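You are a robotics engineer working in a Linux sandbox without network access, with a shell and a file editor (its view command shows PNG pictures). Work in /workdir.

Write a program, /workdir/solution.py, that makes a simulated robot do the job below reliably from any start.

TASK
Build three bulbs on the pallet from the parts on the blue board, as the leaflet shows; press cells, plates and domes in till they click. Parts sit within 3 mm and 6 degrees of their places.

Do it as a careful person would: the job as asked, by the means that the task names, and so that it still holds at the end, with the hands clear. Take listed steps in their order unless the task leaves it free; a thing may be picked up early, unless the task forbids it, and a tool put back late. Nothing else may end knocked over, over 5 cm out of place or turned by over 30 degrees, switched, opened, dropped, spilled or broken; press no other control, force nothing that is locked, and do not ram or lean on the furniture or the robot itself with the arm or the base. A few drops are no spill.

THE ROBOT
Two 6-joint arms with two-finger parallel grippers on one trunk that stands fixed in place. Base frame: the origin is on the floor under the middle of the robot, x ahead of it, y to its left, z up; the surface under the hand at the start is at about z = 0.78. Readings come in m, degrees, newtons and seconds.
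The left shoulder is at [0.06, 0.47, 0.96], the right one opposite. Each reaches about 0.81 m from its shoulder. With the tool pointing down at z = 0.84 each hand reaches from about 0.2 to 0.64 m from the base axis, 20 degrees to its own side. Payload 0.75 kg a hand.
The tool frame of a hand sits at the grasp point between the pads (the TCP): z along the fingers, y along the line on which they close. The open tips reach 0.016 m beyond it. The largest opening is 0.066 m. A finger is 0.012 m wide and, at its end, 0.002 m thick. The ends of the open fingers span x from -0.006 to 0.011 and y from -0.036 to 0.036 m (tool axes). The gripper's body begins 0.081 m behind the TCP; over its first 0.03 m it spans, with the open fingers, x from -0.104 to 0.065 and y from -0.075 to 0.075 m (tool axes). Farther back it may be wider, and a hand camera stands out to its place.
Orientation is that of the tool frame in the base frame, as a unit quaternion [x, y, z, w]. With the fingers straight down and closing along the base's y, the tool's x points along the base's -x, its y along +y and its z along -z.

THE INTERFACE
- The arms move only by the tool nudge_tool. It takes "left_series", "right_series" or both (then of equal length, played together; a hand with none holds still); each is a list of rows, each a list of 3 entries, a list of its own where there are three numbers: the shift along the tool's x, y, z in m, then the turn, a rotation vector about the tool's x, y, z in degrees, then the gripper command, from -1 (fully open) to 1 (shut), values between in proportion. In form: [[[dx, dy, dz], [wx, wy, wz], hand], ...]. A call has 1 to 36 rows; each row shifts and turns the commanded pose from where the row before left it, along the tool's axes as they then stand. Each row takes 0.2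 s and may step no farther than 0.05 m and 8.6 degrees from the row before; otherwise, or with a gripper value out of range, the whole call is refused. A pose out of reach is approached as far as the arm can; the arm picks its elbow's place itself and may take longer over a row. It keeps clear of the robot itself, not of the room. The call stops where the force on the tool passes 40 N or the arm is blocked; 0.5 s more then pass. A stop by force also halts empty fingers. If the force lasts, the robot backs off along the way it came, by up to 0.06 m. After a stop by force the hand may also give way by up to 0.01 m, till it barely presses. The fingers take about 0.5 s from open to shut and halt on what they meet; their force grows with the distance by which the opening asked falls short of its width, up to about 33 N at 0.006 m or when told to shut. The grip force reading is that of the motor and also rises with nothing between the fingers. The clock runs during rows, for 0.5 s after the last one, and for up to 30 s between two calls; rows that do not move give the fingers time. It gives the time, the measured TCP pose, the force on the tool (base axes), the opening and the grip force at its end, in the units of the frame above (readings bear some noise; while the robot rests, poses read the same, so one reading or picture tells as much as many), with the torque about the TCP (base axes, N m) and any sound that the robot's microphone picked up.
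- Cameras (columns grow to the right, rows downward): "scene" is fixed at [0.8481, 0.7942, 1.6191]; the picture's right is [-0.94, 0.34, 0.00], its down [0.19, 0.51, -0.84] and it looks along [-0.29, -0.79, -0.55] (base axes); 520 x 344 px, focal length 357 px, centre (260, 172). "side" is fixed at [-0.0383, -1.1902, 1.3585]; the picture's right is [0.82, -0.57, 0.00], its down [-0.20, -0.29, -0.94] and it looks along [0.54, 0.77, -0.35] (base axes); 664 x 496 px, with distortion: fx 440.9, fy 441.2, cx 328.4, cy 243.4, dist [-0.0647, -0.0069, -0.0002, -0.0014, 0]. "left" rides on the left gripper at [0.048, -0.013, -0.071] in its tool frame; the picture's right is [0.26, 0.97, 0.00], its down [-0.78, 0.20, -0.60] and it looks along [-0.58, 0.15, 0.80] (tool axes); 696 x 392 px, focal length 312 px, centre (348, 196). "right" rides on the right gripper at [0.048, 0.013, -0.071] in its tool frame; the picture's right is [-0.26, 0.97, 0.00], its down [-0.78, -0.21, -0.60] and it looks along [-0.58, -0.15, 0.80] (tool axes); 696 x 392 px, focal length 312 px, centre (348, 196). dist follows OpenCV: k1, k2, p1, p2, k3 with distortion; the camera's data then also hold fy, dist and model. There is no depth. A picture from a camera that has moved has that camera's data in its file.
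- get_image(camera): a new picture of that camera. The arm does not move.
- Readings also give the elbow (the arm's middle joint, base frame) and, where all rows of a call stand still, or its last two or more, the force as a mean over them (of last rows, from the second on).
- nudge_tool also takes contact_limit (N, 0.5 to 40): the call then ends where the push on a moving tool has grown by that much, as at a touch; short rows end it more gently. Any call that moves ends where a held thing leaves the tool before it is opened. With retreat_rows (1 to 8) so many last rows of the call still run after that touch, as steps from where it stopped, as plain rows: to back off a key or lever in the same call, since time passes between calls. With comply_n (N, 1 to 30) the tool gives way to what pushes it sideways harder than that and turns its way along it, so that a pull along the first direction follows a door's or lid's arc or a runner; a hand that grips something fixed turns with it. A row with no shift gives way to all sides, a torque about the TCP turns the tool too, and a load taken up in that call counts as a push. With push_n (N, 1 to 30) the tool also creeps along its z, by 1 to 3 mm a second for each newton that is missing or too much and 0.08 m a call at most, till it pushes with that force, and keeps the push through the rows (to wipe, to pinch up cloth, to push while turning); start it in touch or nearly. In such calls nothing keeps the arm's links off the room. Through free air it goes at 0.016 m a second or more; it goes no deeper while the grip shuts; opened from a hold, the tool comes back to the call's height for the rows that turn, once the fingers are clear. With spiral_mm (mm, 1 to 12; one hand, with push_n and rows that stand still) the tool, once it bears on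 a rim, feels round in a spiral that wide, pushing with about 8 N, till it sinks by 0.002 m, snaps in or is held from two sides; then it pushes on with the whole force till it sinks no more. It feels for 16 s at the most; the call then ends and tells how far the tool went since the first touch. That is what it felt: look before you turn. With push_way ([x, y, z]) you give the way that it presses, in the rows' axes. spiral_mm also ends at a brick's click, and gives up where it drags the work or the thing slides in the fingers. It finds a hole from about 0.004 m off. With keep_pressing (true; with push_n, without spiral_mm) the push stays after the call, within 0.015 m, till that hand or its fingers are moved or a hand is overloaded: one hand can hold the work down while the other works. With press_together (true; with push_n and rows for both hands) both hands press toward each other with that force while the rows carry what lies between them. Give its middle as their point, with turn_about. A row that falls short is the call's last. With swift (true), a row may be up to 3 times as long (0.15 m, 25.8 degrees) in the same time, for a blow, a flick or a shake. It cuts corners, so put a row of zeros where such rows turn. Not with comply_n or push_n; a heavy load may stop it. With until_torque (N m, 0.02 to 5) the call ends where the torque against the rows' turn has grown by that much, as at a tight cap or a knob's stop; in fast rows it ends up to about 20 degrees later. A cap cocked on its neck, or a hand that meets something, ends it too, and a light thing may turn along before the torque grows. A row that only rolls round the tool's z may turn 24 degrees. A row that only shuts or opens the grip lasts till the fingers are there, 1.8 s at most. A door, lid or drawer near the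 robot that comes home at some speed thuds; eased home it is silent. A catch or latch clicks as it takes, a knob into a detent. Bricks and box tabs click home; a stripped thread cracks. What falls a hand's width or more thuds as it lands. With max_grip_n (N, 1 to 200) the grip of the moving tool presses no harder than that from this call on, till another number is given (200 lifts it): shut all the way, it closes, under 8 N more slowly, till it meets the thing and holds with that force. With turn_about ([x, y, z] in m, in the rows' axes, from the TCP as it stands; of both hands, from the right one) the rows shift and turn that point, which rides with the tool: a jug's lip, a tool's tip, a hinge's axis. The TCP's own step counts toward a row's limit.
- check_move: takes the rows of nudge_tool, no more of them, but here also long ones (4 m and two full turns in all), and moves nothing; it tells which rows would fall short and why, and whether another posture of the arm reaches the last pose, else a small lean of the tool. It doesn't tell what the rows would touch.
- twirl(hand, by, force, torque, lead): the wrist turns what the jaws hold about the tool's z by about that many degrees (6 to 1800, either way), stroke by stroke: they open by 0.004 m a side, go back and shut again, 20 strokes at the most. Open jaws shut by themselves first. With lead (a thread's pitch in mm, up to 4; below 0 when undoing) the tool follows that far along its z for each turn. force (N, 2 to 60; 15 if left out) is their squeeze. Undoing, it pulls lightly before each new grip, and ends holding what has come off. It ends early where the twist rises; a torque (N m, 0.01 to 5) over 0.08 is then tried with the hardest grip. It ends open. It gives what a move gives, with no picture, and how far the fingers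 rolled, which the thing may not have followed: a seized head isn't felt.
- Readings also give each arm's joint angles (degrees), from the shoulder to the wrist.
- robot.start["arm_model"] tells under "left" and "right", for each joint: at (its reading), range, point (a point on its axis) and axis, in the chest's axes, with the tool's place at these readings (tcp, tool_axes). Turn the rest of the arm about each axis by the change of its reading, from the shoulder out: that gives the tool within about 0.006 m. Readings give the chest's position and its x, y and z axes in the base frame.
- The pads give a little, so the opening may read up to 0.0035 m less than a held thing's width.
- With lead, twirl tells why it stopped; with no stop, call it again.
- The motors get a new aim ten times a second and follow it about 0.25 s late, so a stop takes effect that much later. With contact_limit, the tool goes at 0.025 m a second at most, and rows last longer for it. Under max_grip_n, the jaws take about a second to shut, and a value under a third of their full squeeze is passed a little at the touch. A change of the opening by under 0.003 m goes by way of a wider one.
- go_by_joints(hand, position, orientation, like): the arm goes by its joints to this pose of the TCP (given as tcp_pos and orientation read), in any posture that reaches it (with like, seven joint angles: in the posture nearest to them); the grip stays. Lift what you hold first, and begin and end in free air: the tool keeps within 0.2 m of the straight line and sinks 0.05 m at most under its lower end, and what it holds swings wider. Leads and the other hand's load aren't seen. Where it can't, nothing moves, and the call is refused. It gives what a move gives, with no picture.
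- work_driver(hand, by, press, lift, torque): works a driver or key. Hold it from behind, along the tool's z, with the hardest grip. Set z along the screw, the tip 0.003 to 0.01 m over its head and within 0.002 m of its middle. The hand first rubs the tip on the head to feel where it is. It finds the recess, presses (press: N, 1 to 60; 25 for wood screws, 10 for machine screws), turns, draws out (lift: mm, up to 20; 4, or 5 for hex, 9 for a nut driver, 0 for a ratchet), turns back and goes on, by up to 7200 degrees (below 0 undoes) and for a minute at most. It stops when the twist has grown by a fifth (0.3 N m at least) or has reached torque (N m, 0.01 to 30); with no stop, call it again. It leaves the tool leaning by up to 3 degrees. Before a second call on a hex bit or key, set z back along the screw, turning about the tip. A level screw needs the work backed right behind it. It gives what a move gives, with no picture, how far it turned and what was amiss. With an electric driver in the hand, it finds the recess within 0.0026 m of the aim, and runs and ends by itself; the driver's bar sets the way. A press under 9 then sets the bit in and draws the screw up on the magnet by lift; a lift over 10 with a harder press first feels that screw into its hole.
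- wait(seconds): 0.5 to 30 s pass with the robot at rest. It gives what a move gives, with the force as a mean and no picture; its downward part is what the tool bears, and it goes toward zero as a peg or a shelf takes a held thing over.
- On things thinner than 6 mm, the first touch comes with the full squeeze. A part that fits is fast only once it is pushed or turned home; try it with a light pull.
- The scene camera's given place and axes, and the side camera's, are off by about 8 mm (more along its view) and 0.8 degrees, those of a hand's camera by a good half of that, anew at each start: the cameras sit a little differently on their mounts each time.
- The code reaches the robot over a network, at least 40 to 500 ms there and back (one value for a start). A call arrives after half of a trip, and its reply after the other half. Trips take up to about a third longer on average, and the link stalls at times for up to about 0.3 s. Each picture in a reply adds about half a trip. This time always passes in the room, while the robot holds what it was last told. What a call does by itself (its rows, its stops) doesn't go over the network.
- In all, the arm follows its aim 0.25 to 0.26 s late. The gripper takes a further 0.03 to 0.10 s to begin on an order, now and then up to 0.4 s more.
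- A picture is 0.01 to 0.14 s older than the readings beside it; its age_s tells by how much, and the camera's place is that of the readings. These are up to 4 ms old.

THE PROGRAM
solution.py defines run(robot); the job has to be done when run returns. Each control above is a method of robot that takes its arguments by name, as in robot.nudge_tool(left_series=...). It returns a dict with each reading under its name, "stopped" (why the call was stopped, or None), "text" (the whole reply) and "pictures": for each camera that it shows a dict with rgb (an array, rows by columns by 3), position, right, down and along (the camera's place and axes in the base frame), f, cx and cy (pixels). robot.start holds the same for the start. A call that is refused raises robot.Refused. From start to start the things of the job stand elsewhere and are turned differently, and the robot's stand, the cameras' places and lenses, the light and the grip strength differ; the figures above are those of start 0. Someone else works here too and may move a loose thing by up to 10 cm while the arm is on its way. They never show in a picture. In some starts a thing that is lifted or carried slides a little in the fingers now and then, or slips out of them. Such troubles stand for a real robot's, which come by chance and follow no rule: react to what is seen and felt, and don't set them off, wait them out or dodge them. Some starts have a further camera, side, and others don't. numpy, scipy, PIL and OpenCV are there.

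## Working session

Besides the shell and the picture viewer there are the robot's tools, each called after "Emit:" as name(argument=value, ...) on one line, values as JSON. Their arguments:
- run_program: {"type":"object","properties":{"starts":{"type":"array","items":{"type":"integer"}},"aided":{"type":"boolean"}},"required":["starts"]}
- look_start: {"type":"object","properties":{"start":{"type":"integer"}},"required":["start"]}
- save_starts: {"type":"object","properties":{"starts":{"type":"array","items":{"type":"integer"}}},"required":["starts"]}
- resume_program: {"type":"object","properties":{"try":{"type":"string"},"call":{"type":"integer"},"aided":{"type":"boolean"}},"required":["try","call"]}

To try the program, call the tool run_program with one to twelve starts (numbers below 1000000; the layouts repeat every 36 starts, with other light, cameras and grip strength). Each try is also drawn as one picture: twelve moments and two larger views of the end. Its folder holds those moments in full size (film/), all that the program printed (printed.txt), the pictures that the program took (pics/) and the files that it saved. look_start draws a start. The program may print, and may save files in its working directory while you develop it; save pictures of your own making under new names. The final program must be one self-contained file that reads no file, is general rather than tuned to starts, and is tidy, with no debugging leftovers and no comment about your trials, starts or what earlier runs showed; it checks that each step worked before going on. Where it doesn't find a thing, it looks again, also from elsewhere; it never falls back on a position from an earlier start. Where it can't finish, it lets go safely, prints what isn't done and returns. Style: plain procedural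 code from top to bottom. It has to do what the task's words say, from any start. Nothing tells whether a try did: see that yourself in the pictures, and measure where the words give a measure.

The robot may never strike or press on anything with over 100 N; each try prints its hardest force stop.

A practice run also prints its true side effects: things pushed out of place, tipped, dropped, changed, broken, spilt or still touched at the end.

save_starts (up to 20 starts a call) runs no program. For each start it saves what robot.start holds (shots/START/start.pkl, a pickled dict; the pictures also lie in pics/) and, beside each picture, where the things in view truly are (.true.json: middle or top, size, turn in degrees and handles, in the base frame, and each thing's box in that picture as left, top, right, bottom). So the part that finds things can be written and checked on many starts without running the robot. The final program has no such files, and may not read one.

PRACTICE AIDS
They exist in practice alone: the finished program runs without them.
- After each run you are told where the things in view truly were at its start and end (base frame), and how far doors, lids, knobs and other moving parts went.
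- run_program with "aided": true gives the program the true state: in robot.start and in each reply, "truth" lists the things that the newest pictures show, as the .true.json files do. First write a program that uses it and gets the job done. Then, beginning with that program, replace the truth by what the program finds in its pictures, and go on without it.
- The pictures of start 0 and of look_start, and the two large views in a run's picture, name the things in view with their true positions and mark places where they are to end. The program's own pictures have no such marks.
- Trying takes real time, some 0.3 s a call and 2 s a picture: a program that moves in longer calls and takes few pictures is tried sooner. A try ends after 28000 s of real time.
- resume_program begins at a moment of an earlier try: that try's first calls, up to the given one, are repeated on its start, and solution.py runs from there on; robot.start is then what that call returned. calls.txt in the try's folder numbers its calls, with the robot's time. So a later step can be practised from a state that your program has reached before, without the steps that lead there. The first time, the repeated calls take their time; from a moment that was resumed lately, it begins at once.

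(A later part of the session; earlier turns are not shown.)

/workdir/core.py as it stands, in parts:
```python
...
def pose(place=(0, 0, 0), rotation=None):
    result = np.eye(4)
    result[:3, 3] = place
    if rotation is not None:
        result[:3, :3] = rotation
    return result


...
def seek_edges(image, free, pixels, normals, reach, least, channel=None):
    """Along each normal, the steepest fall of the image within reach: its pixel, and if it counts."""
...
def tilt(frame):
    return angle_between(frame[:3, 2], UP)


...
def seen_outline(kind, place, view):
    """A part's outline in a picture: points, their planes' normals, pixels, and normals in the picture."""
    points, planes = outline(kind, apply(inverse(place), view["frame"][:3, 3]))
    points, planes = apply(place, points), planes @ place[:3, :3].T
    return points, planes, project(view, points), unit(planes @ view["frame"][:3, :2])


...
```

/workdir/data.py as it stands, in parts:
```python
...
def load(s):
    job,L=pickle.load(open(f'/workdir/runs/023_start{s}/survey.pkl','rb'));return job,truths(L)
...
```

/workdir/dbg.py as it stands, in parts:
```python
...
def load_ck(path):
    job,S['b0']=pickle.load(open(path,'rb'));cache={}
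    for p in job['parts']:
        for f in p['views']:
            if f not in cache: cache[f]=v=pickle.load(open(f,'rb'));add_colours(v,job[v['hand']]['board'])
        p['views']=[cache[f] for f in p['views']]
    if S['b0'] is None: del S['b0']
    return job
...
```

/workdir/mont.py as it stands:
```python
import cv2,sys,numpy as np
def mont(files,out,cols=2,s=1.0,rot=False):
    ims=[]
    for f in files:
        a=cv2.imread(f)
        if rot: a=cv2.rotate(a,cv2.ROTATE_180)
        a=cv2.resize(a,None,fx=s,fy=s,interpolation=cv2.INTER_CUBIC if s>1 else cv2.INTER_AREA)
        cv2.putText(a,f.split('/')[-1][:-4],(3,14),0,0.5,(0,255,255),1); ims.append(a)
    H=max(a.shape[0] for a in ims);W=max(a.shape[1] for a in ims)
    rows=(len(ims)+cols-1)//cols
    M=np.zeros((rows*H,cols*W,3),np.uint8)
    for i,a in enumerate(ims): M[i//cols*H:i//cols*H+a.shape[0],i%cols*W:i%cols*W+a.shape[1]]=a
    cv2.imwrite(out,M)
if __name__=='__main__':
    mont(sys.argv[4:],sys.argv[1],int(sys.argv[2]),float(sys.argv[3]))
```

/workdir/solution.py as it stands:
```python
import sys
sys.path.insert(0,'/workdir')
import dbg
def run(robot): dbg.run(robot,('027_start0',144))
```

```bash
cd /workdir; cut -c1-200 runs/030*/log.txt | grep -v "look pic"
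```

```text
STEP call 144 t 0 cpu 1
  PLAN right cell w36 lean 30 cost 2.3 from [-91.2 215.9 790.2] t0 to 0 wrist [524.7 -30.4  54.3  71.0] [470.4  12.5  34.7 -22.8]
    refit cell True merit 1.08 moved [-0.0  0.2 -1.8 -0.0 -0.1  0.0] foot [-91.3 216.1 788.4] err [-1.2  0.1  0.4] tilt 0.1/0 foot 788
    trace 18.5,-16.0,-35.8 8.9,-10.7,-27.8 7.0,-4.9,-16.2 1.7,-0.9,-5.6 0.9,-0.6,-2.4 0.2,1.0,-0.8 -1.6,-0.3,-1.0 0.2,0.5,0.6
    settle True 7 calls miss [-0.4  0.3  0.6  0.2 -0.0  0.1] z 845.2
    grip 16.8
    hold merit 1.21 seen 89 open 16.8 moved [ 1.3  0.7  0.3  0.1  0.7 -0.0] err [-1.3  0.1  0.9] tilt 1.1/1 foot 826
  picked True
    hold merit 1.19 seen 91 open 16.8 moved [ 0.7  0.6 -2.7  0.3 -0.6 -0.0] err [-1.6 -0.7  0.6] tilt 1.0/1 foot 908
    trace -0.1,-0.6,-83.3 -2.0,0.8,-71.5 -0.4,2.7,-59.0 -1.0,1.8,-48.3 -0.1,2.6,-34.6 0.4,1.1,-23.7 -0.5,0.9,-11.9 -0.1,1.9,-1.9 -0.2,2.0,-0.4 0.4,-1.9,-0.1 0.4,-2.0,0.3
    settle False 10 calls miss [ 1.8 -1.0  0.3 -0.4  0.0 -0.3] z 825.7
    refit cell True merit 0.98 moved [ 2.1  1.3 -1.2  0.3 -1.4 -0.0] foot [ 60.7  95.5 801.8] err [ 0.8  0.3 -1.3] tilt 1.5/0 foot 803
STEP call 171 t 320 cpu 4
    trace -3.3,2.0,-25.5 -0.7,2.7,-16.6 0.2,2.0,-2.5 -0.1,0.1,0.5
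    settle True 3 calls miss [-0.1 -0.0  0.5  0.1 -0.3  0.4] z 882.5
    bear 2 went [-1.6  0.3 -2.2] z 877.1 F [ 1.5 -0.6  1.9]
      call 178 nudge_tool {} stopped: None heard: snap
    bear 4 went [-1.6  0.3 -2.3] z 877.0 F [-3.4 -0.2  6.0]
STEP call 179 t 332 cpu 4
  PLAN right cell w36 lean 30 cost 1.7 from [-39.2 185.1 789.7] t0 to 1 wrist [517.7 -30.7  52.7  70.8] [415.4 -28.2  34.5  52.6]
    refit cell True merit 1.15 moved [-0.0  0.1 -1.5 -0.1 -0.2  0.0] foot [-39.2 185.1 788.2] err [-1.1  0.1  0.2] tilt 0.0/0 foot 788
    trace 15.8,-15.7,-38.7 12.0,-11.3,-27.9 6.6,-6.9,-18.6 2.6,-2.3,-8.2 0.6,1.3,-1.6 0.4,1.2,-1.5 0.3,-0.6,-0.9
    settle True 6 calls miss [ 0.7 -0.0 -0.9 -0.3 -0.5 -0.2] z 846.4
    grip 16.8
    hold merit 1.25 seen 91 open 16.8 moved [ 1.7  1.0  0.8 -0.9  1.4  0.0] err [-1.1  0.3 -0.2] tilt 1.5/1 foot 831
  picked True
    hold merit 1.13 seen 91 open 16.8 moved [ 0.0  0.1 -0.1  0.1  0.2  0.0] err [-0.9  0.7 -0.4] tilt 0.7/1 foot 910
    trace -4.6,0.2,-84.4 -0.5,3.0,-72.0 -0.1,1.8,-59.4 -0.8,1.5,-47.9 -0.2,2.0,-34.3 0.9,0.3,-24.3 0.9,2.1,-11.7 -0.5,2.3,-2.3 1.1,1.3,3.0 2.9,-0.3,1.6 0.0,-1.6,0.3
    settle False 10 calls miss [ 1.2 -1.1  0.3 -0.2 -0.3 -0.5] z 825.7
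    refit cell True merit 0.74 moved [-0.2  1.5  2.4  2.0 -1.0 -0.0] foot [ 58.0   1.0 805.4] err [-1.7  0.7  2.3] tilt 2.3/0 foot 803
STEP call 205 t 370 cpu 5
    trace -1.5,-1.9,-26.2 -1.2,-0.2,-13.0 0.1,0.0,-0.2
    settle True 2 calls miss [ 0.1  0.1 -0.2  0.6 -0.6 -0.0] z 882.2
    bear 2 went [-0.5 -0.2 -1.7] z 878.0 F [0.7 0.2 2.1]
      call 211 nudge_tool {} stopped: None heard: snap
    bear 4 went [-1.3  0.2 -3.4] z 876.3 F [0.3 0.0 6.9]
STEP call 212 t 383 cpu 6
  PLAN right cell w36 lean 0 cost 0.0 from [-28.9  69.1 789.9] t0 to 2 wrist [499.8   0.1  67.2  -5.9] [459.4  -0.0  65.3   1.3]
    refit cell True merit 1.00 moved [ 0.0 -0.1 -1.9  0.1 -0.3  0.0] foot [-28.9  69.0 788.1] err [-1.0 -1.0  0.1] tilt 0.1/0 foot 788
    trace 3.9,-3.6,-45.6 -1.5,2.7,-35.9 -1.1,3.1,-24.1 -1.0,2.3,-12.3 -0.6,2.4,-1.9 -0.4,0.9,0.7 -0.4,0.0,0.9
    settle True 6 calls miss [-0.2 -0.3  0.9  0.1 -0.3 -0.1] z 844.2
    grip 16.8
    hold merit 1.07 seen 63 open 16.8 moved [-0.0  0.7 -0.4 -0.0  0.3 -0.0] err [-0.4 -1.0 -0.1] tilt 0.4/0 foot 827
  picked True
    hold merit 0.89 seen 63 open 16.8 moved [-0.4  0.0  0.9  0.2  0.1  0.0] err [-1.1 -0.9  0.1] tilt 1.1/1 foot 908
    trace -2.4,0.7,-83.5 0.7,0.9,-69.4 0.3,0.1,-59.0 -0.7,-0.4,-46.2 -1.0,-0.1,-35.0 0.3,1.4,-22.6 1.5,1.6,-10.3 -0.5,1.7,-2.7 0.5,-0.3,0.5
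    settle True 8 calls miss [ 0.6  0.1  0.5 -0.1  0.1  0.0] z 825.5
    refit cell True merit 0.73 moved [-4.0 -1.8  0.3 -1.8  1.6 -0.0] foot [ 55.6 -97.6 803.3] err [-1.4 -1.5 -0.7] tilt 2.4/0 foot 805
STEP call 236 t 417 cpu 7
    trace -1.2,1.5,-26.8 -1.8,1.0,-14.6 -0.2,1.0,-1.5
    settle True 2 calls miss [-0.8  0.7 -1.5  0.2 -0.4  0.2] z 883.5
    bear 2 went [-0.3 -0.1 -1.0] z 879.3 F [1.6 0.0 0.3]
    bear 4 went [-1.2  0.1 -3.2] z 877.1 F [ 1.8 -0.4  4.3]
      call 243 nudge_tool {} stopped: None heard: snap
    bear 7 went [-1.0  0.3 -4.3] z 876.0 F [-0.1 -1.2  9.0]
STEP call 244 t 429 cpu 7
  PLAN right plate w26 lean 15 cost 1.2 from [-102.1   24.1  788.9] t0 to 0 wrist [372.6 -19.8  35.3  64.5] [525.6  -1.1  59.7   4.2]
    refit plate True merit 0.98 moved [ 0.1 -0.1 -0.1 -0.3  0.8  0.0] foot [-102.0   24.0  788.7] err [0.1 0.0 1.2] tilt 0.7/0 foot 788
    trace 8.1,-9.5,-43.4 7.5,-3.7,-32.2 4.3,0.1,-21.3 1.6,0.0,-8.4 -1.3,0.9,-2.9 -2.2,0.6,-1.2 -0.0,1.2,0.8 -0.2,-0.3,0.8
    settle True 7 calls miss [ 0.2 -0.3  0.8 -0.1  0.3  0.3] z 793.8
    grip 9.0
    hold merit 0.74 seen 56 open 9.0 moved [ 0.2  0.9  0.5  0.1  0.4 -0.0] err [ 0.4  0.4 -0.3] tilt 1.2/0 foot 828
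  picked True
    hold merit 0.75 seen 56 open 9.0 moved [-0.0 -0.1 -0.1  0.2  0.1 -0.0] err [0.8 0.4 0.6] tilt 0.8/1 foot 904
    trace -1.8,-3.5,-17.4 1.0,-0.8,-5.4 -0.7,-0.2,-2.3 -0.2,1.3,-0.2 -0.2,0.9,0.3 0.3,-0.8,1.0 0.5,-1.0,1.3 -0.5,-1.0,1.6 0.7,-0.9,1.8 0.4,-0.1,1.8 -0.4,1.7,-1.5 -0.2,1.9,-3.5 -1.2,0.5,-2.0 -0.5,-0.2,
    settle True 13 calls miss [-0.2 -0.5 -0.5 -0.1  0.0 -0.1] z 888.5
    trace -0.5,-0.2,-8.5 -1.0,-0.3,-1.0
    settle True 1 calls miss [-0.4 -1.0 -1.0  0.1 -0.2 -0.0] z 881.0
      call 273 nudge_tool {} stopped: None heard: snap
    bear 2 went [-0.6 -0.3 -1.6] z 879.4 F [-5.1 -1.0  5.3]
    refit plate True merit 0.83 moved [ 0.3 -0.1 -0.3 -0.4  0.4  0.0] foot [ 58.1  95.0 878.7] err [0.1 0.0 0.2] tilt 0.6/0 foot 879
STEP call 276 t 470 cpu 9
  PLAN right plate w26 lean 0 cost 0.3 from [ -78.8 -127.0  797.4] t0 to 1 wrist [314.9  -0.6  41.0  -4.2] [515.0   0.0  73.7  -3.9]
    refit plate True merit 1.01 moved [ 0.0 -0.1 -0.1 -0.1  0.1 -0.0] foot [ -78.8 -127.1  797.3] err [ 0.1 -0.1  0.8] tilt 0.4/0 foot 797
    trace 0.5,1.6,-47.8 -2.2,2.2,-37.7 -1.9,0.9,-25.7 -0.5,1.0,-13.6 0.1,1.3,-2.3 1.3,1.1,0.6 1.3,-0.3,0.8 -0.3,-0.5,1.0
    settle True 7 calls miss [ 0.2 -0.6  1.0 -0.4  0.2 -0.2] z 802.1
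    grip 9.0
    hold merit 0.85 seen 54 open 9.0 moved [ 0.0  0.9 -0.4 -0.1 -0.1  0.0] err [0.3 0.1 0.5] tilt 0.5/1 foot 837
  picked True
    hold merit 0.82 seen 56 open 9.0 moved [-0.1 -0.0 -0.1 -0.1  0.1  0.0] err [-0.3  0.5  0.4] tilt 0.6/0 foot 901
    trace -2.4,-1.1,-13.0 0.7,-0.0,-3.4 0.1,0.4,-1.8 0.5,-0.1,-0.2
    settle True 3 calls miss [ 0.4  0.3 -0.2  0.8 -0.8  0.1] z 888.2
      call 295 nudge_tool {} stopped: None heard: snap
    trace 0.5,-0.1,-8.2 1.0,0.1,-3.3 -0.4,-0.1,0.9
    settle True 2 calls miss [-0.2 -0.3  0.9  0.4 -0.5  0.1] z 879.1
    bear 2 went [ 0.1  0.0 -0.1] z 879.0 F [ 2.0 -0.1  9.1]
    bear 4 went [-0.2  0.1 -0.1] z 879.0 F [-2.0 -0.8  7.3]
    bear 7 went [-0.1  0.2 -0.1] z 879.0 F [-0.7 -0.7 10.2]
    bear 10 went [-0.1  0.2 -0.2] z 878.9 F [-0.7 -1.7 13.0]
    bear 14 went [-0.2  0.2 -0.3] z 878.9 F [ 0.3 -1.5 16.9]
    bear 18 went [-0.7  0.4 -1.8] z 877.4 F [ 0.0 -2.1 19.8]
    refit plate True merit 0.88 moved [-0.3 -0.2 -0.3 -0.1  0.2  0.0] foot [ 57.6  -0.9 878.7] err [0.6 0.1 0.2] tilt 0.2/0 foot 879
STEP call 304 t 507 cpu 10
  PLAN right plate w26 lean 0 cost 0.2 from [ -69.9 -224.9  797.7] t0 to 2 wrist [270.7  -0.0  37.4   6.9] [460.9  -0.0  66.7   1.5]
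    refit plate True merit 1.02 moved [ 0.0 -0.0 -0.1 -0.0  0.7  0.0] foot [ -69.9 -224.9  797.6] err [0.1 0.1 1.1] tilt 0.3/0 foot 797
    trace -5.5,1.3,-48.0 -2.8,2.3,-38.6 -0.2,1.3,-24.7 -0.6,1.4,-14.0 -0.4,1.6,-2.9 -0.3,0.5,-0.3
    settle True 5 calls miss [-0.5  0.3 -0.3 -0.3 -0.2 -0.0] z 803.7
    grip 9.0
    hold merit 0.80 seen 59 open 9.0 moved [ 0.1 -0.7 -0.6  0.1  0.1 -0.0] err [-0.1  0.2 -0.1] tilt 0.4/0 foot 834
  picked True
    hold merit 0.70 seen 59 open 9.0 moved [ 0.0 -0.0 -0.0  0.1  0.2 -0.0] err [ 0.1  0.5 -0.2] tilt 1.0/1 foot 904
    trace 3.4,-3.8,-16.5 -1.4,1.4,-6.5 -0.9,1.4,-2.4 0.7,1.1,-0.1 0.8,1.1,0.1 1.1,1.1,1.2 -0.4,0.6,1.4 -0.2,-1.1,1.6 1.9,-1.2,1.6 -0.0,-0.4,0.2
    settle True 9 calls miss [ 0.2 -0.4  0.2  0.0 -0.2  0.0] z 887.8
    trace -0.0,-0.4,-7.8 -3.1,-0.1,-4.9 -4.5,0.3,-4.2 -5.1,0.6,-3.8
    settle False 3 calls miss [-4.5 -2.4 -3.8 -0.4  0.8 -0.0] z 883.8
    bear 2 went [-2.3  0.2 -2.1] z 881.6 F [-3.9  0.4 -0.5]
    bear 4 went [-1.2  0.4 -2.9] z 880.9 F [-0.9  0.8  4.6]
      call 331 nudge_tool {} stopped: None heard: snap
    bear 7 went [-1.6  0.7 -4.7] z 879.1 F [-4.6  0.2  8.3]
    refit plate True merit 0.81 moved [-0.1  0.8 -0.0 -0.1  0.3  0.0] foot [ 58.0 -95.1 879.0] err [0.1 0.9 0.5] tilt 0.4/0 foot 879
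STEP call 334 t 546 cpu 11
  PLAN right dome w66 lean 15 cost 0.6 from [  82.9 -375.2  791.0] t17 to 0 wrist [388.5   5.1  43.7  61.9] [526.0  -1.1  61.1   4.2]
    refit dome True merit 1.00 moved [-0.0 -0.2  0.4  1.1 -1.2 -0.4] foot [  82.9 -375.4  791.4] err [0.1 0.3 1.4] tilt 18.4/18 foot 775
    trace 1.7,-0.6,-45.2 1.6,0.4,-32.0 0.1,3.0,-19.9 -0.1,3.4,-8.9 0.2,0.2,-1.3 -0.1,-0.9,0.0 0.5,-0.5,1.1 -0.3,-0.0,1.2
    settle True 7 calls miss [-0.3  0.0  1.2 -0.1 -1.2 -0.2] z 804.8
    grip 60.9
    hold merit 0.51 seen 67 open 60.9 moved [ 0.6 -1.1 -1.1 -0.0 -0.0 -0.0] err [ 0.0 -0.5  0.9] tilt 18.2/17 foot 814
  picked True
    hold merit 0.48 seen 67 open 60.9 moved [ 0.6 -0.1 -0.3  0.0  0.0  0.0] err [1.9 0.3 0.6] tilt 1.4/4 foot 904
    trace 1.3,6.0,-19.1 2.1,4.7,-7.9 -0.0,0.8,-1.4 -0.4,-0.3,-1.2
    settle True 3 calls miss [ 0.0 -0.5 -1.2 -0.5  0.2  0.1] z 890.2
    trace -0.4,-0.3,-6.2 -0.4,0.2,-1.3
    settle True 1 calls miss [-0.4 -0.2 -1.3 -0.4  0.4 -0.0] z 885.3
      call 354 nudge_tool {} stopped: None heard: snap
    bear 2 went [-0.7  2.0 -1.5] z 883.8 F [-0.8  0.2  6.1]
    refit dome True merit 0.86 moved [-0.6 -1.1  1.8  4.2 -5.6 -0.0] foot [ 57.1  94.0 884.8] err [-1.9 -1.4  1.7] tilt 7.0/0 foot 883
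STEP call 357 t 584 cpu 12
  PLAN right dome w66 lean 0 cost 0.1 from [  62.2 -209.9  796.5] t0 to 1 wrist [400.8   0.0  50.3 -42.8] [518.8  -0.0  75.7  -4.0]
    refit dome True merit 0.93 moved [-0.2  0.1  0.2  0.0  0.0  0.0] foot [  62.0 -209.9  796.7] err [0.0 0.1 1.7] tilt 0.0/0 foot 795
    trace -6.0,1.1,-47.6 -3.1,1.1,-35.1 -1.3,0.1,-24.6 -0.6,-0.1,-13.3 0.2,2.0,-1.4 0.2,0.9,0.3
    settle True 5 calls miss [-0.1  0.9  0.3  0.4 -0.8 -0.3] z 811.4
    grip 60.6
    hold merit 0.46 seen 62 open 60.3 moved [ 1.7  1.2 -1.7  0.0  0.0 -0.0] err [ 0.8  0.7 -0.0] tilt 0.2/0 foot 834
  picked True
    hold merit 0.51 seen 62 open 60.3 moved [-0.3  0.2  0.1 -0.0  0.0 -0.0] err [1.2 1.3 0.0] tilt 0.8/1 foot 905
    trace -0.1,-0.4,-16.3 0.8,4.5,-5.8 2.1,3.2,1.6 2.1,-0.9,0.7 -0.6,-1.0,0.8 -0.6,-1.0,0.8 -0.7,-1.0,0.8 -0.7,-1.0,0.9 1.5,0.7,0.4 0.2,1.1,0.2 0.2,1.1,0.2 -0.8,0.7,0.5 0.4,0.6,0.2 -0.8,0.0,0.3 -1.7,-
    settle False 14 calls miss [-1.1 -1.3  0.4 -0.3  0.4 -0.0] z 888.6
    trace -1.7,-0.2,-4.6 0.4,-0.8,-1.6 1.4,-1.2,-1.1
    settle True 2 calls miss [ 1.8  0.1 -1.1 -0.1 -0.2  0.0] z 885.1
    bear 2 went [-1.6 -0.0 -0.9] z 884.2 F [-0.0  0.1  3.3]
      call 387 nudge_tool {} stopped: None heard: snap
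    bear 4 went [-1.2 -0.5 -2.0] z 883.1 F [-0.2  0.2  4.1]
    refit dome True merit 0.79 moved [-0.9  0.0  1.8 -0.7 -0.2  0.0] foot [ 57.0  -0.7 884.8] err [-0.0  0.5  1.8] tilt 0.7/0 foot 883
STEP call 390 t 626 cpu 14
  PLAN right dome w66 lean 0 cost 0.0 from [ -82.0 -418.0  782.1] t2 to 2 wrist [253.6  -2.9  33.9  -3.4] [465.2  -0.0  68.9   1.4]
    refit dome True merit 1.09 moved [ 0.2 -0.0 -0.1 -0.1 -1.0  0.0] foot [ -81.8 -418.0  782.0] err [-0.4  0.7  2.0] tilt 2.8/0 foot 780
    trace -2.4,-5.7,-44.8 -2.6,-0.1,-33.6 -1.3,0.3,-21.2 -0.8,1.0,-9.5 0.4,-0.4,-2.9 -1.1,0.2,-0.1 1.4,0.1,0.8 0.0,-1.0,0.2
    settle True 7 calls miss [-0.3 -0.9  0.2 -0.8 -0.6 -0.2] z 796.8
    grip 60.6
    hold merit 0.53 seen 64 open 60.6 moved [ 0.6  0.3 -0.1  0.0 -0.0  0.0] err [-0.6  0.6  0.7] tilt 2.9/0 foot 819
  picked True
    hold merit 0.55 seen 63 open 60.6 moved [ 0.2  0.6 -0.4 -0.0  0.1 -0.0] err [-0.5  0.1  0.3] tilt 2.1/2 foot 908
    trace 1.6,4.2,-20.6 1.3,5.2,-7.8 1.1,3.3,-2.4 -0.2,1.7,-0.7 0.4,1.1,-0.2 0.9,1.0,1.3 0.8,-0.5,1.8 0.9,-1.6,1.1 -0.2,-1.7,-0.3 -1.5,-0.6,-0.3 -1.1,-0.3,-0.5 -0.5,-0.1,-0.6
    settle True 11 calls miss [-0.4 -0.4 -0.6 -0.0  0.3 -0.1] z 889.6
    trace -0.5,-0.1,-5.6 -1.0,0.2,-2.0 -0.8,0.5,-0.8
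    settle True 2 calls miss [-1.0 -0.0 -0.8 -0.2  0.5 -0.1] z 884.8
    bear 2 went [ 0.1  0.1 -0.2] z 884.6 F [ 0.8 -0.4  3.0]
      call 419 nudge_tool {} stopped: None heard: snap
    bear 4 went [-0.8 -1.3 -1.3] z 883.5 F [0.1 1.2 5.4]
    refit dome True merit 0.78 moved [-0.6 -0.7  1.8 -2.3  0.0 -0.0] foot [ 57.5 -96.6 884.8] err [-0.5  0.2  1.8] tilt 2.3/0 foot 883
STEP call 422 t 668 cpu 15
```

View /workdir/runs/030_start0/film.png

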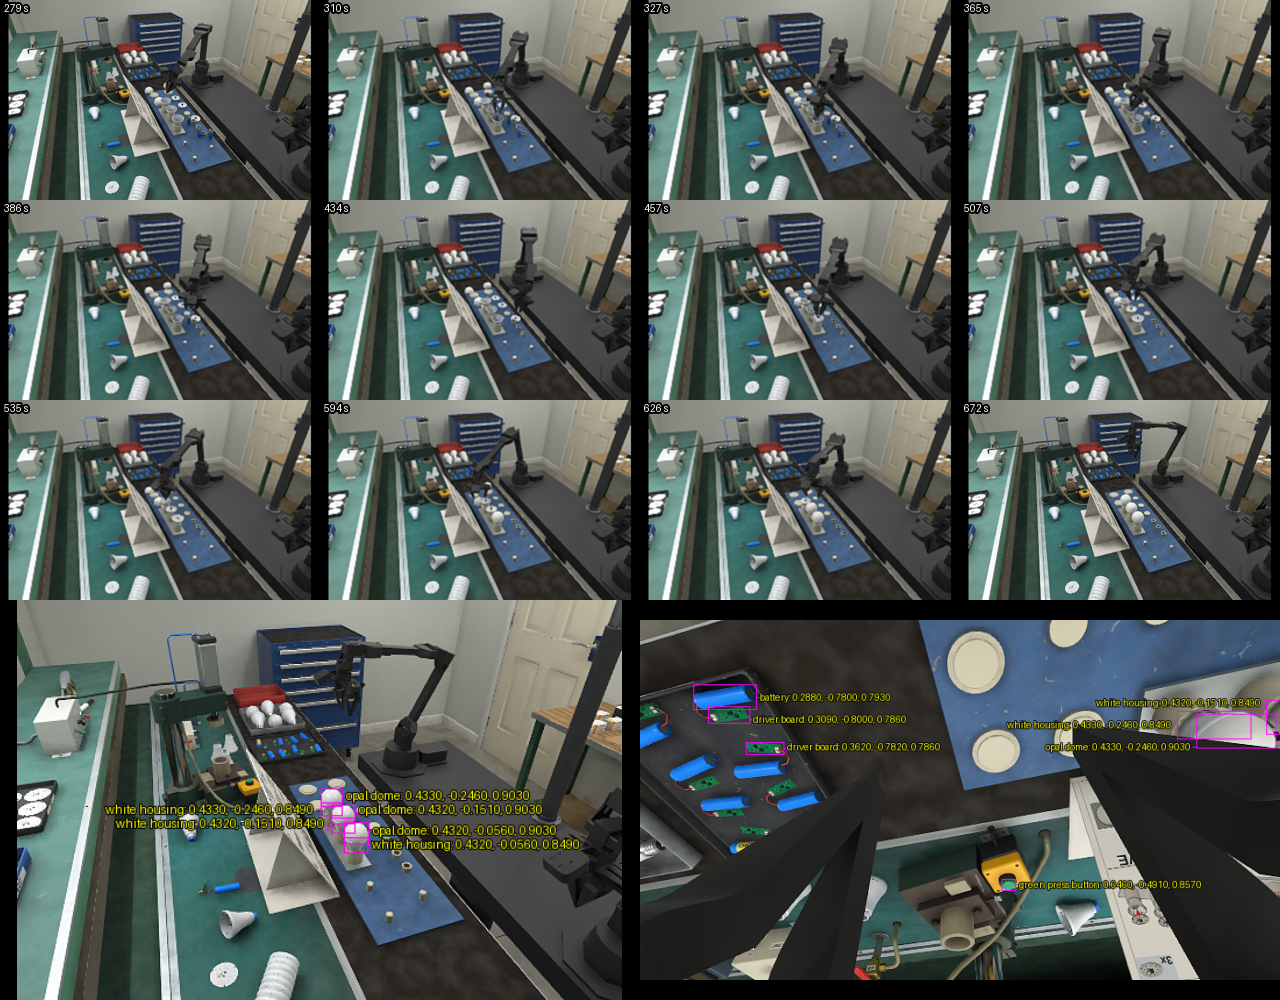

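```bash
cd /workdir
ls -l --time-style=full-iso runs/030_start0 | awk '{print $7,$9,$5}' | sort | cut -c1-8,19- | grep -v view_ | head -40; tail -5 runs/030_start0/calls.txt | cut -c1-200;  ls -l --time-style=full-iso runs/024* | grep -E "ck_|runs|log" | awk '{print $7,$9,$1}' | cut -c1-8,19-
```

```text
  
00:00:00 calls.txt 9486
00:00:00 film.png 1493715
14:06:07 solution.py 102
14:06:09 ck_144.pkl 16428
14:07:05 ck_171.pkl 16605
14:07:21 ck_179.pkl 16603
14:08:14 ck_205.pkl 16583
14:08:30 ck_212.pkl 16552
14:09:18 ck_236.pkl 16647
14:09:35 ck_244.pkl 16646
14:10:33 ck_276.pkl 16657
14:11:39 ck_304.pkl 16777
14:12:35 ck_334.pkl 16920
14:13:35 ck_357.pkl 16918
14:14:46 ck_390.pkl 16911
14:16:06 pics 4096
14:16:06 ck_422.pkl 16889
14:16:06 log.txt 15081
14:16:10 printed.txt 39
14:16:48 film 4096
419 664.5 s nudge_tool
420 665.7 s nudge_tool
421 668.3 s nudge_tool
422 668.3 s get_image
423 671.8 s nudge_tool
  runs/0
12:58:54 ck_136.pkl -rw-r--r--
13:00:43 ck_164.pkl -rw-r--r--
13:02:31 ck_196.pkl -rw-r--r--
13:03:47 ck_226.pkl -rw-r--r--
13:04:04 ck_236.pkl -rw-r--r--
13:04:36 ck_260.pkl -rw-r--r--
12:55:07 ck_44.pkl -rw-r--r--
12:55:46 ck_60.pkl -rw-r--r--
13:04:48 log.txt -rw-r--r--
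  runs/0
12:59:37 ck_125.pkl -rw-r--r--
13:01:54 ck_177.pkl -rw-r--r--
13:04:50 ck_245.pkl -rw-r--r--
13:06:43 ck_299.pkl -rw-r--r--
13:09:30 ck_350.pkl -rw-r--r--
13:13:53 ck_428.pkl -rw-r--r--
12:55:16 ck_44.pkl -rw-r--r--
12:55:56 ck_55.pkl -rw-r--r--
13:16:26 log.txt -rw-r--r--
```

```bash
cd /workdir; for d in runs/023*; do echo $d $(stat -c %y $d/solution.py | cut -c12-19) $(stat -c %y $d/printed.txt | cut -c12-19) $(tail -1 $d/calls.txt); done; for d in runs/024*; do echo $d $(stat -c %y $d/solution.py | cut -c12-19) $(stat -c %y $d/printed.txt | cut -c12-19) $(stat -c %y $d/film | cut -c12-19) $(tail -1 $d/calls.txt); done; sed -n 1,60p runs/027_start0/calls.txt | awk '{printf "%s ", $2} END {print ""}'; sed -n 144,215p runs/030_start0/calls.txt | awk '{printf "%s%s ", $2, ($4=="get_image"?"*":"")} END {print ""}'; nproc; uptime
```

```text
runs/023_start37 12:11:04 12:12:43 38 70.4 s nudge_tool
runs/023_start38 12:11:01 12:12:46 40 73.9 s nudge_tool
runs/023_start39 12:10:19 12:11:40 38 52.9 s nudge_tool
runs/023_start40 12:11:53 12:13:19 38 59.1 s nudge_tool
runs/023_start41 12:11:07 12:12:42 36 65.2 s nudge_tool
runs/023_start42 12:10:20 12:11:42 38 53.0 s nudge_tool
runs/023_start62 12:10:19 12:11:52 38 62.6 s nudge_tool
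runs/023_start63 12:10:20 12:11:39 34 54.1 s nudge_tool
runs/023_start65 12:11:05 12:12:20 34 48.2 s nudge_tool
runs/023_start67 12:11:57 12:13:27 36 64.3 s nudge_tool
runs/024_start0 12:53:18 13:04:53 13:05:11 267 440.3 s nudge_tool
runs/024_start9 12:53:20 13:16:58 13:17:41 468 1013.3 s nudge_tool
3.5 6.3 6.4 9.4 9.5 12.3 12.3 15.3 15.4 19.1 19.1 22.1 22.2 24.8 24.9 26.3 26.4 28.2 34.5 36.9 36.9 39.7 39.8 43.0 43.0 46.7 46.7 49.7 49.8 52.6 52.7 55.9 55.9 58.9 59.0 62.0 62.1 65.7 65.8 69.2 69.3 70.7 70.8 72.2 77.8 81.8 81.9 83.6 85.2 86.7 87.9 88.9 89.9 90.8 91.8 97.8 99.8 99.8 104.8 105.0 
278.7* 285.2 285.3* 287.0 288.6 290.2 291.3 292.3 293.3 294.2 295.6 297.6 297.6* 302.6 302.6* 304.1 305.7 307.3 308.8 310.4 312.0 313.3 314.3 315.3 316.2 317.6 320.0 320.1* 323.3 324.9 326.5 327.4 328.6 329.8 331.0 332.5 337.6 337.6* 339.3 340.9 342.4 343.6 344.6 345.5 346.9 348.9 348.9* 352.7 352.8* 354.4 356.0 357.6 359.2 360.7 362.3 363.7 364.7 365.7 366.6 368.0 370.4 370.5* 374.8 376.3 377.7 378.7 379.9 381.1 382.6 386.0 386.1* 387.7 
2
 14:21:15 up  6:49,  0 users,  load average: 0.00, 0.00, 0.00
```

```bash
cd /workdir; ls shots/0/pics; python3 - <<'E'
import json,glob
d=json.load(open(sorted(glob.glob('shots/0/pics/*scene*.true.json'))[0]))
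L=d if isinstance(d,list) else d.get('things',d)
for t in L:
    if t['name'] in('bulb pallet','blue kit board','bulb leaflet'): print(t)
E
ls runs/024_start9 | grep -v view_ | tr '\n' ' '; ls runs/024_start9/pics | tail -5; ls runs | tr '\n' ' '
```

```text
000_left.json
000_left.png
000_left.true.json
000_right.json
000_right.png
000_right.true.json
000_scene.json
000_scene.png
000_scene.true.json
000_side.json
000_side.png
000_side.true.json
{'name': 'bulb pallet', 'centre': [0.433, -0.15, 0.816], 'size': [0.27, 0.076, 0.056], 'yaw': -90.0, 'tilt': 0, 'foot_top_z': [0.788, 0.844], 'box': [257, 178, 303, 235]}
{'name': 'blue kit board', 'centre': [0.375, -0.15, 0.796], 'size': [0.76, 0.24, 0.032], 'yaw': -90.0, 'tilt': 0, 'foot_top_z': [0.78, 0.812], 'box': [234, 151, 384, 298]}
{'name': 'bulb leaflet', 'centre': [0.612, -0.159, 0.913], 'size': [0.42, 0.193, 0.265], 'yaw': -91.0, 'tilt': 0, 'foot_top_z': [0.78, 1.046], 'box': [193, 128, 278, 271]}
calls.txt ck_125.pkl ck_177.pkl ck_245.pkl ck_299.pkl ck_350.pkl ck_428.pkl ck_44.pkl ck_55.pkl film film.png log.txt pics printed.txt solution.py 514_right.png
516_right.json
516_right.png
518_right.json
518_right.png
002_start1 004_start0 005_start0 005_start17 005_start3 005_start8 006_start0 007_start0 008_start0 009_start0 009_start3 010_start0 011_start0 011_start3 012_start0 013_start0 014_start0 015_start0 016_start0 016_start3 017_start0 018_start0 019_start0 020_start17 021_start0 022_start0 023_start37 023_start38 023_start39 023_start40 023_start41 023_start42 023_start62 023_start63 023_start65 023_start67 024_start0 024_start9 025_start0 026_start0 027_start0 028_start0 029_start0 030_start0 
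```

```bash
cd /workdir; grep "look pic" runs/030*/log.txt | awk '{printf "%s%s %s%s%s%s | ", $7,$8,$10,$11,$12,$13} END {print ""}'; ls runs/030_start0/pics | grep png | tr '\n' ' '
```

```text
(120,161) [-0.1-0.2-0.1] | (91,137) [-0.1-0.0-0.0] | (77,78) [0.10.00.0] | (76,81) [-0.00.10.0] | (87,125) [0.2-0.1-0.0] | (75,108) [-0.2-0.0-0.0] | (0,0) [0.0-0.00.0] | (22,31) [0.30.1-0.0] | (143,168) [-0.3-0.2-0.0] | (127,141) [-0.2-0.10.0] | (77,93) [0.10.10.0] | (67,80) [0.00.10.0] | (72,134) [-0.1-0.2-0.0] | (89,127) [0.2-0.10.0] | (59,63) [0.2-0.1-0.0] | (62,66) [0.00.20.0] | (63,86) [-0.3-0.00.0] | (47,56) [-0.00.10.0] | (30,38) [-0.00.30.0] | (49,56) [0.10.1-0.0] | (78,85) [-0.4-0.10.0] | (75,82) [-0.2-0.10.0] | (54,66) [0.3-0.10.0] | (62,75) [-0.00.10.0] | (33,33) [-0.4-0.10.0] | (30,31) [-0.1-0.30.0] | (28,32) [0.20.00.0] | (58,64) [0.2-0.00.0] | (59,65) [0.10.20.0] | (46,58) [-0.10.1-0.0] | (29,34) [-0.00.10.0] | (63,72) [0.0-0.0-0.0] | (44,46) [-0.20.0-0.0] | (28,29) [-0.1-0.0-0.0] | (75,80) [0.1-0.10.0] | (97,107) [0.00.0-0.0] | 
179_right.png 181_right.png 192_right.png 194_right.png 208_right.png 219_right.png 229_right.png 231_right.png 245_right.png 255_right.png 264_right.png 266_right.png 278_right.png 289_right.png 299_right.png 301_right.png 320_right.png 322_right.png 333_right.png 335_right.png 350_right.png 352_right.png 360_right.png 362_right.png 381_right.png 383_right.png 394_right.png 397_right.png 405_right.png 407_right.png 416_right.png 418_right.png 440_right.png 442_right.png 452_right.png 454_right.png 473_right.png 
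```

```bash
cd /workdir; cd runs/030_start0/pics; python3 ../../../mont.py /workdir/v/m.png 3 0.66 194_right.png 299_right.png 301_right.png 360_right.png 362_right.png 394_right.png 405_right.png 407_right.png 416_right.png; ls
```

```text
179_right.json
179_right.png
181_right.json
181_right.png
192_right.json
192_right.png
194_right.json
194_right.png
208_right.json
208_right.png
219_right.json
219_right.png
229_right.json
229_right.png
231_right.json
231_right.png
245_right.json
245_right.png
255_right.json
255_right.png
264_right.json
264_right.png
266_right.json
266_right.png
278_right.json
278_right.png
289_right.json
289_right.png
299_right.json
299_right.png
301_right.json
301_right.png
320_right.json
320_right.png
322_right.json
322_right.png
333_right.json
333_right.png
335_right.json
335_right.png
350_right.json
350_right.png
352_right.json
352_right.png
360_right.json
360_right.png
362_right.json
362_right.png
381_right.json
381_right.png
383_right.json
383_right.png
394_right.json
394_right.png
397_right.json
397_right.png
405_right.json
405_right.png
407_right.json
407_right.png
416_right.json
416_right.png
418_right.json
418_right.png
440_right.json
440_right.png
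442_right.json
442_right.png
452_right.json
452_right.png
454_right.json
454_right.png
473_right.json
473_right.png
```

View /workdir/v/m.png

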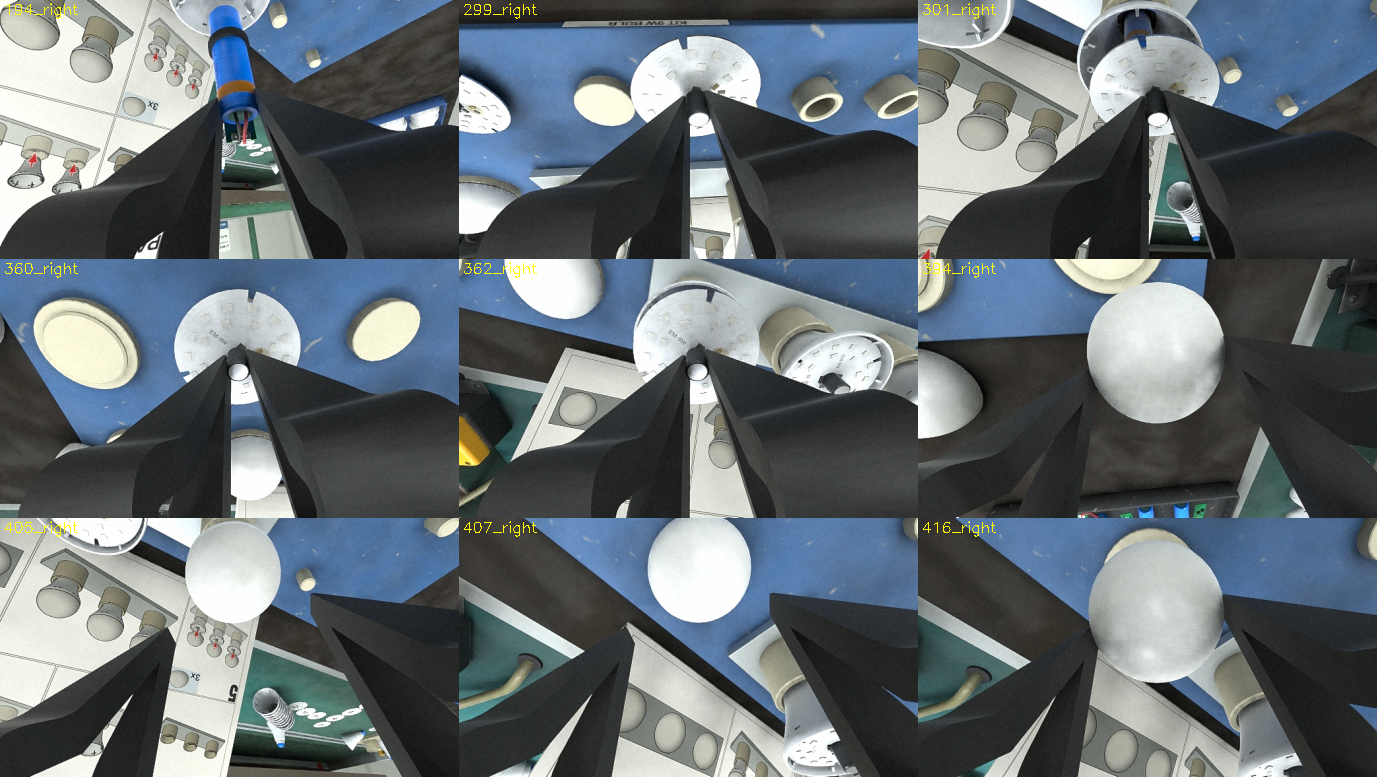

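```bash
cd /workdir; cat data.py; cat > dfit.py <<'E'
import sys,pickle,glob,os
os.chdir('/workdir/v');sys.path.insert(0,'/workdir')
import dbg,core
from core import *
from scipy.optimize import least_squares
np.set_printoptions(precision=2,suppress=True,linewidth=170)
# views of domes with known pose (on pads / seated / on mat)
obs=[]
job=dbg.load_ck('/workdir/runs/030_start0/ck_422.pkl')
for p in job['parts']:
    if p['kind']=='dome':
        h=[q for q in job['parts'] if q['kind']=='housing' and q['socket']==p['socket']][0]
        for v in p['views']: obs.append((pose([*p['pose'][:2,3],.883]),v,len(obs)))
n=len(obs)
for ck in ('030_start0/ck_334','024_start9/ck_44'):
    job=dbg.load_ck('/workdir/runs/%s.pkl'%ck)
    for p in job['parts']:
        if p['kind']=='dome' and tilt(p['pose'])<6:
            z=p['pose'][2,3];z=.795 if z>.794 else .788 if z>.786 else .780
            n+=1
            for v in p['views']: obs.append((pose([*p['pose'][:2,3],z]),v,n))
rows=[]
for P,v,i in obs:
    pts,pl,px,nm=seen_outline('dome',P,v)
    e,f=seek_edges(v['white'],v['free'],px,nm,6,.04)
    d=(pts-v['frame'][:3,3])@v['frame'][:3,2]
    g=v['f']/d/np.linalg.norm(pl@v['frame'][:3,:2],axis=1)
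    out=((e-px)*nm).sum(1)/g*1000
    h=(pts[:,2]-P[2,3])*1000
    for a,b,c,n3 in zip(h[f],out[f],np.full(f.sum(),i),pl[f]): rows.append((a,b,c,*n3))
rows=np.array(rows)
for lo,hi in ((-1,1),(1,3),(3,6),(6,9),(9,12),(12,15),(15,18),(18,21),(21,24),(24,27),(27,30),(30,33),(33,36),(36,41)):
    m=(rows[:,0]>=lo)&(rows[:,0]<hi)
    if m.sum(): print(lo,hi,m.sum(),np.percentile(rows[m,1],[25,50,75]),'nz',np.median(rows[m,5]).round(2))
m=(rows[:,0]<3)
for lo,hi in ((-1,-.7),(-.7,-.5),(-.5,-.3),(-.3,0),(0,1)):
    k=m&(rows[:,5]>=lo)&(rows[:,5]<hi)
    if k.sum(): print('nz',lo,hi,k.sum(),np.percentile(rows[k,1],[25,50,75]),np.median(rows[k,0]))
E
OMP_NUM_THREADS=1 python3 dfit.py
```

```text
from exp import *
import geo,glob
STARTS=[37,38,39,40,41,42,62,63,65,67]
NAMES={'white housing':'housing','wired cell':'cell','light plate':'plate','opal dome':'dome'}
def truths(lists):
    b0=np.array([t for L in lists if L for t in L if t['name']=='blue kit board'][0]['centre'][:2]+[0]);out=[]
    for L in lists:
        for t in L or []:
            c=np.array(t['centre'])-b0 if 'centre' in t else None
            if c is not None and not any(o['name']==t['name'] and np.linalg.norm(o['c']-c)<.012 for o in out): out.append(dict(t,c=c,kind=NAMES.get(t['name'])))
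    return out
def load(s):
    job,L=pickle.load(open(f'/workdir/runs/023_start{s}/survey.pkl','rb'));return job,truths(L)
def colours(job):
    for h in HANDS:
        V=[v for v in job['survey'] if v['hand']==h];b=job[h]['board']=board_colour(V)
        for v in V: add_colours(v,b)
def draw(v,parts,s=3,crop=None,r=.055):
    im=cv2.resize(v['rgb'],None,fx=s,fy=s,interpolation=cv2.INTER_CUBIC)
    for p in parts:
        P,_=outline(p['kind'],apply(inverse(p['pose']),v['frame'][:3,3]))
        for u in (project(v,apply(p['pose'],P))+.5)*s-.5: cv2.circle(im,tuple(int(round(a)) for a in u),1,(255,0,0),-1)
    if crop is not None:
        u=project(v,crop)*s;R=int(r*v['f']/((crop-v['frame'][:3,3])@v['frame'][:3,2])*s)
        im=cv2.resize(cv2.getRectSubPix(im,(2*R,2*R),(float(u[0]),float(u[1]))),(340,340),interpolation=cv2.INTER_AREA)
    return im
def from_truth(t,V):
    k=t['kind'];best=None;m=SHAPES[k]['middle'] if k!='cell' else UP*.037
    VV=views_of(V,t['c'])
    for a in (np.arange(0,360,30) if t['tilt']>3 else [0]):
        R=turn([0,0,a])@turn([0,t['tilt'],0]);p=fit_part(k,pose(t['c']-R@m,R),VV,(8,5,3,2,2))
        if best is None or p['support']>best['support']: best=p
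    return best,VV
-1 1 7 [-0.93 -0.69 -0.54] nz -0.76
1 3 498 [-0.37 -0.08  0.29] nz -0.26
3 6 42 [-0.01  0.06  0.19] nz -0.04
6 9 203 [0.04 0.18 0.31] nz 0.05
9 12 44 [0.16 0.30 0.40] nz 0.12
12 15 267 [0.24 0.40 0.59] nz 0.24
15 18 40 [0.55 0.65 0.83] nz 0.32
18 21 220 [0.52 0.63 0.79] nz 0.4
21 24 27 [0.68 0.81 0.98] nz 0.46
24 27 164 [0.66 0.77 0.94] nz 0.54
27 30 9 [0.84 0.98 1.15] nz 0.64
30 33 54 [0.75 0.87 1.03] nz 0.69
33 36 11 [0.94 1.05 1.68] nz 0.82
nz -1 -0.7 18 [-0.79 -0.68 -0.44] 2.2999999999999687
nz -0.7 -0.5 48 [-0.99 -0.58 -0.34] 2.2999999999999687
nz -0.5 -0.3 143 [-0.51 -0.30  1.38] 2.2999999999999687
nz -0.3 0 296 [-0.17 -0.01  0.19] 2.2999999999999687
```

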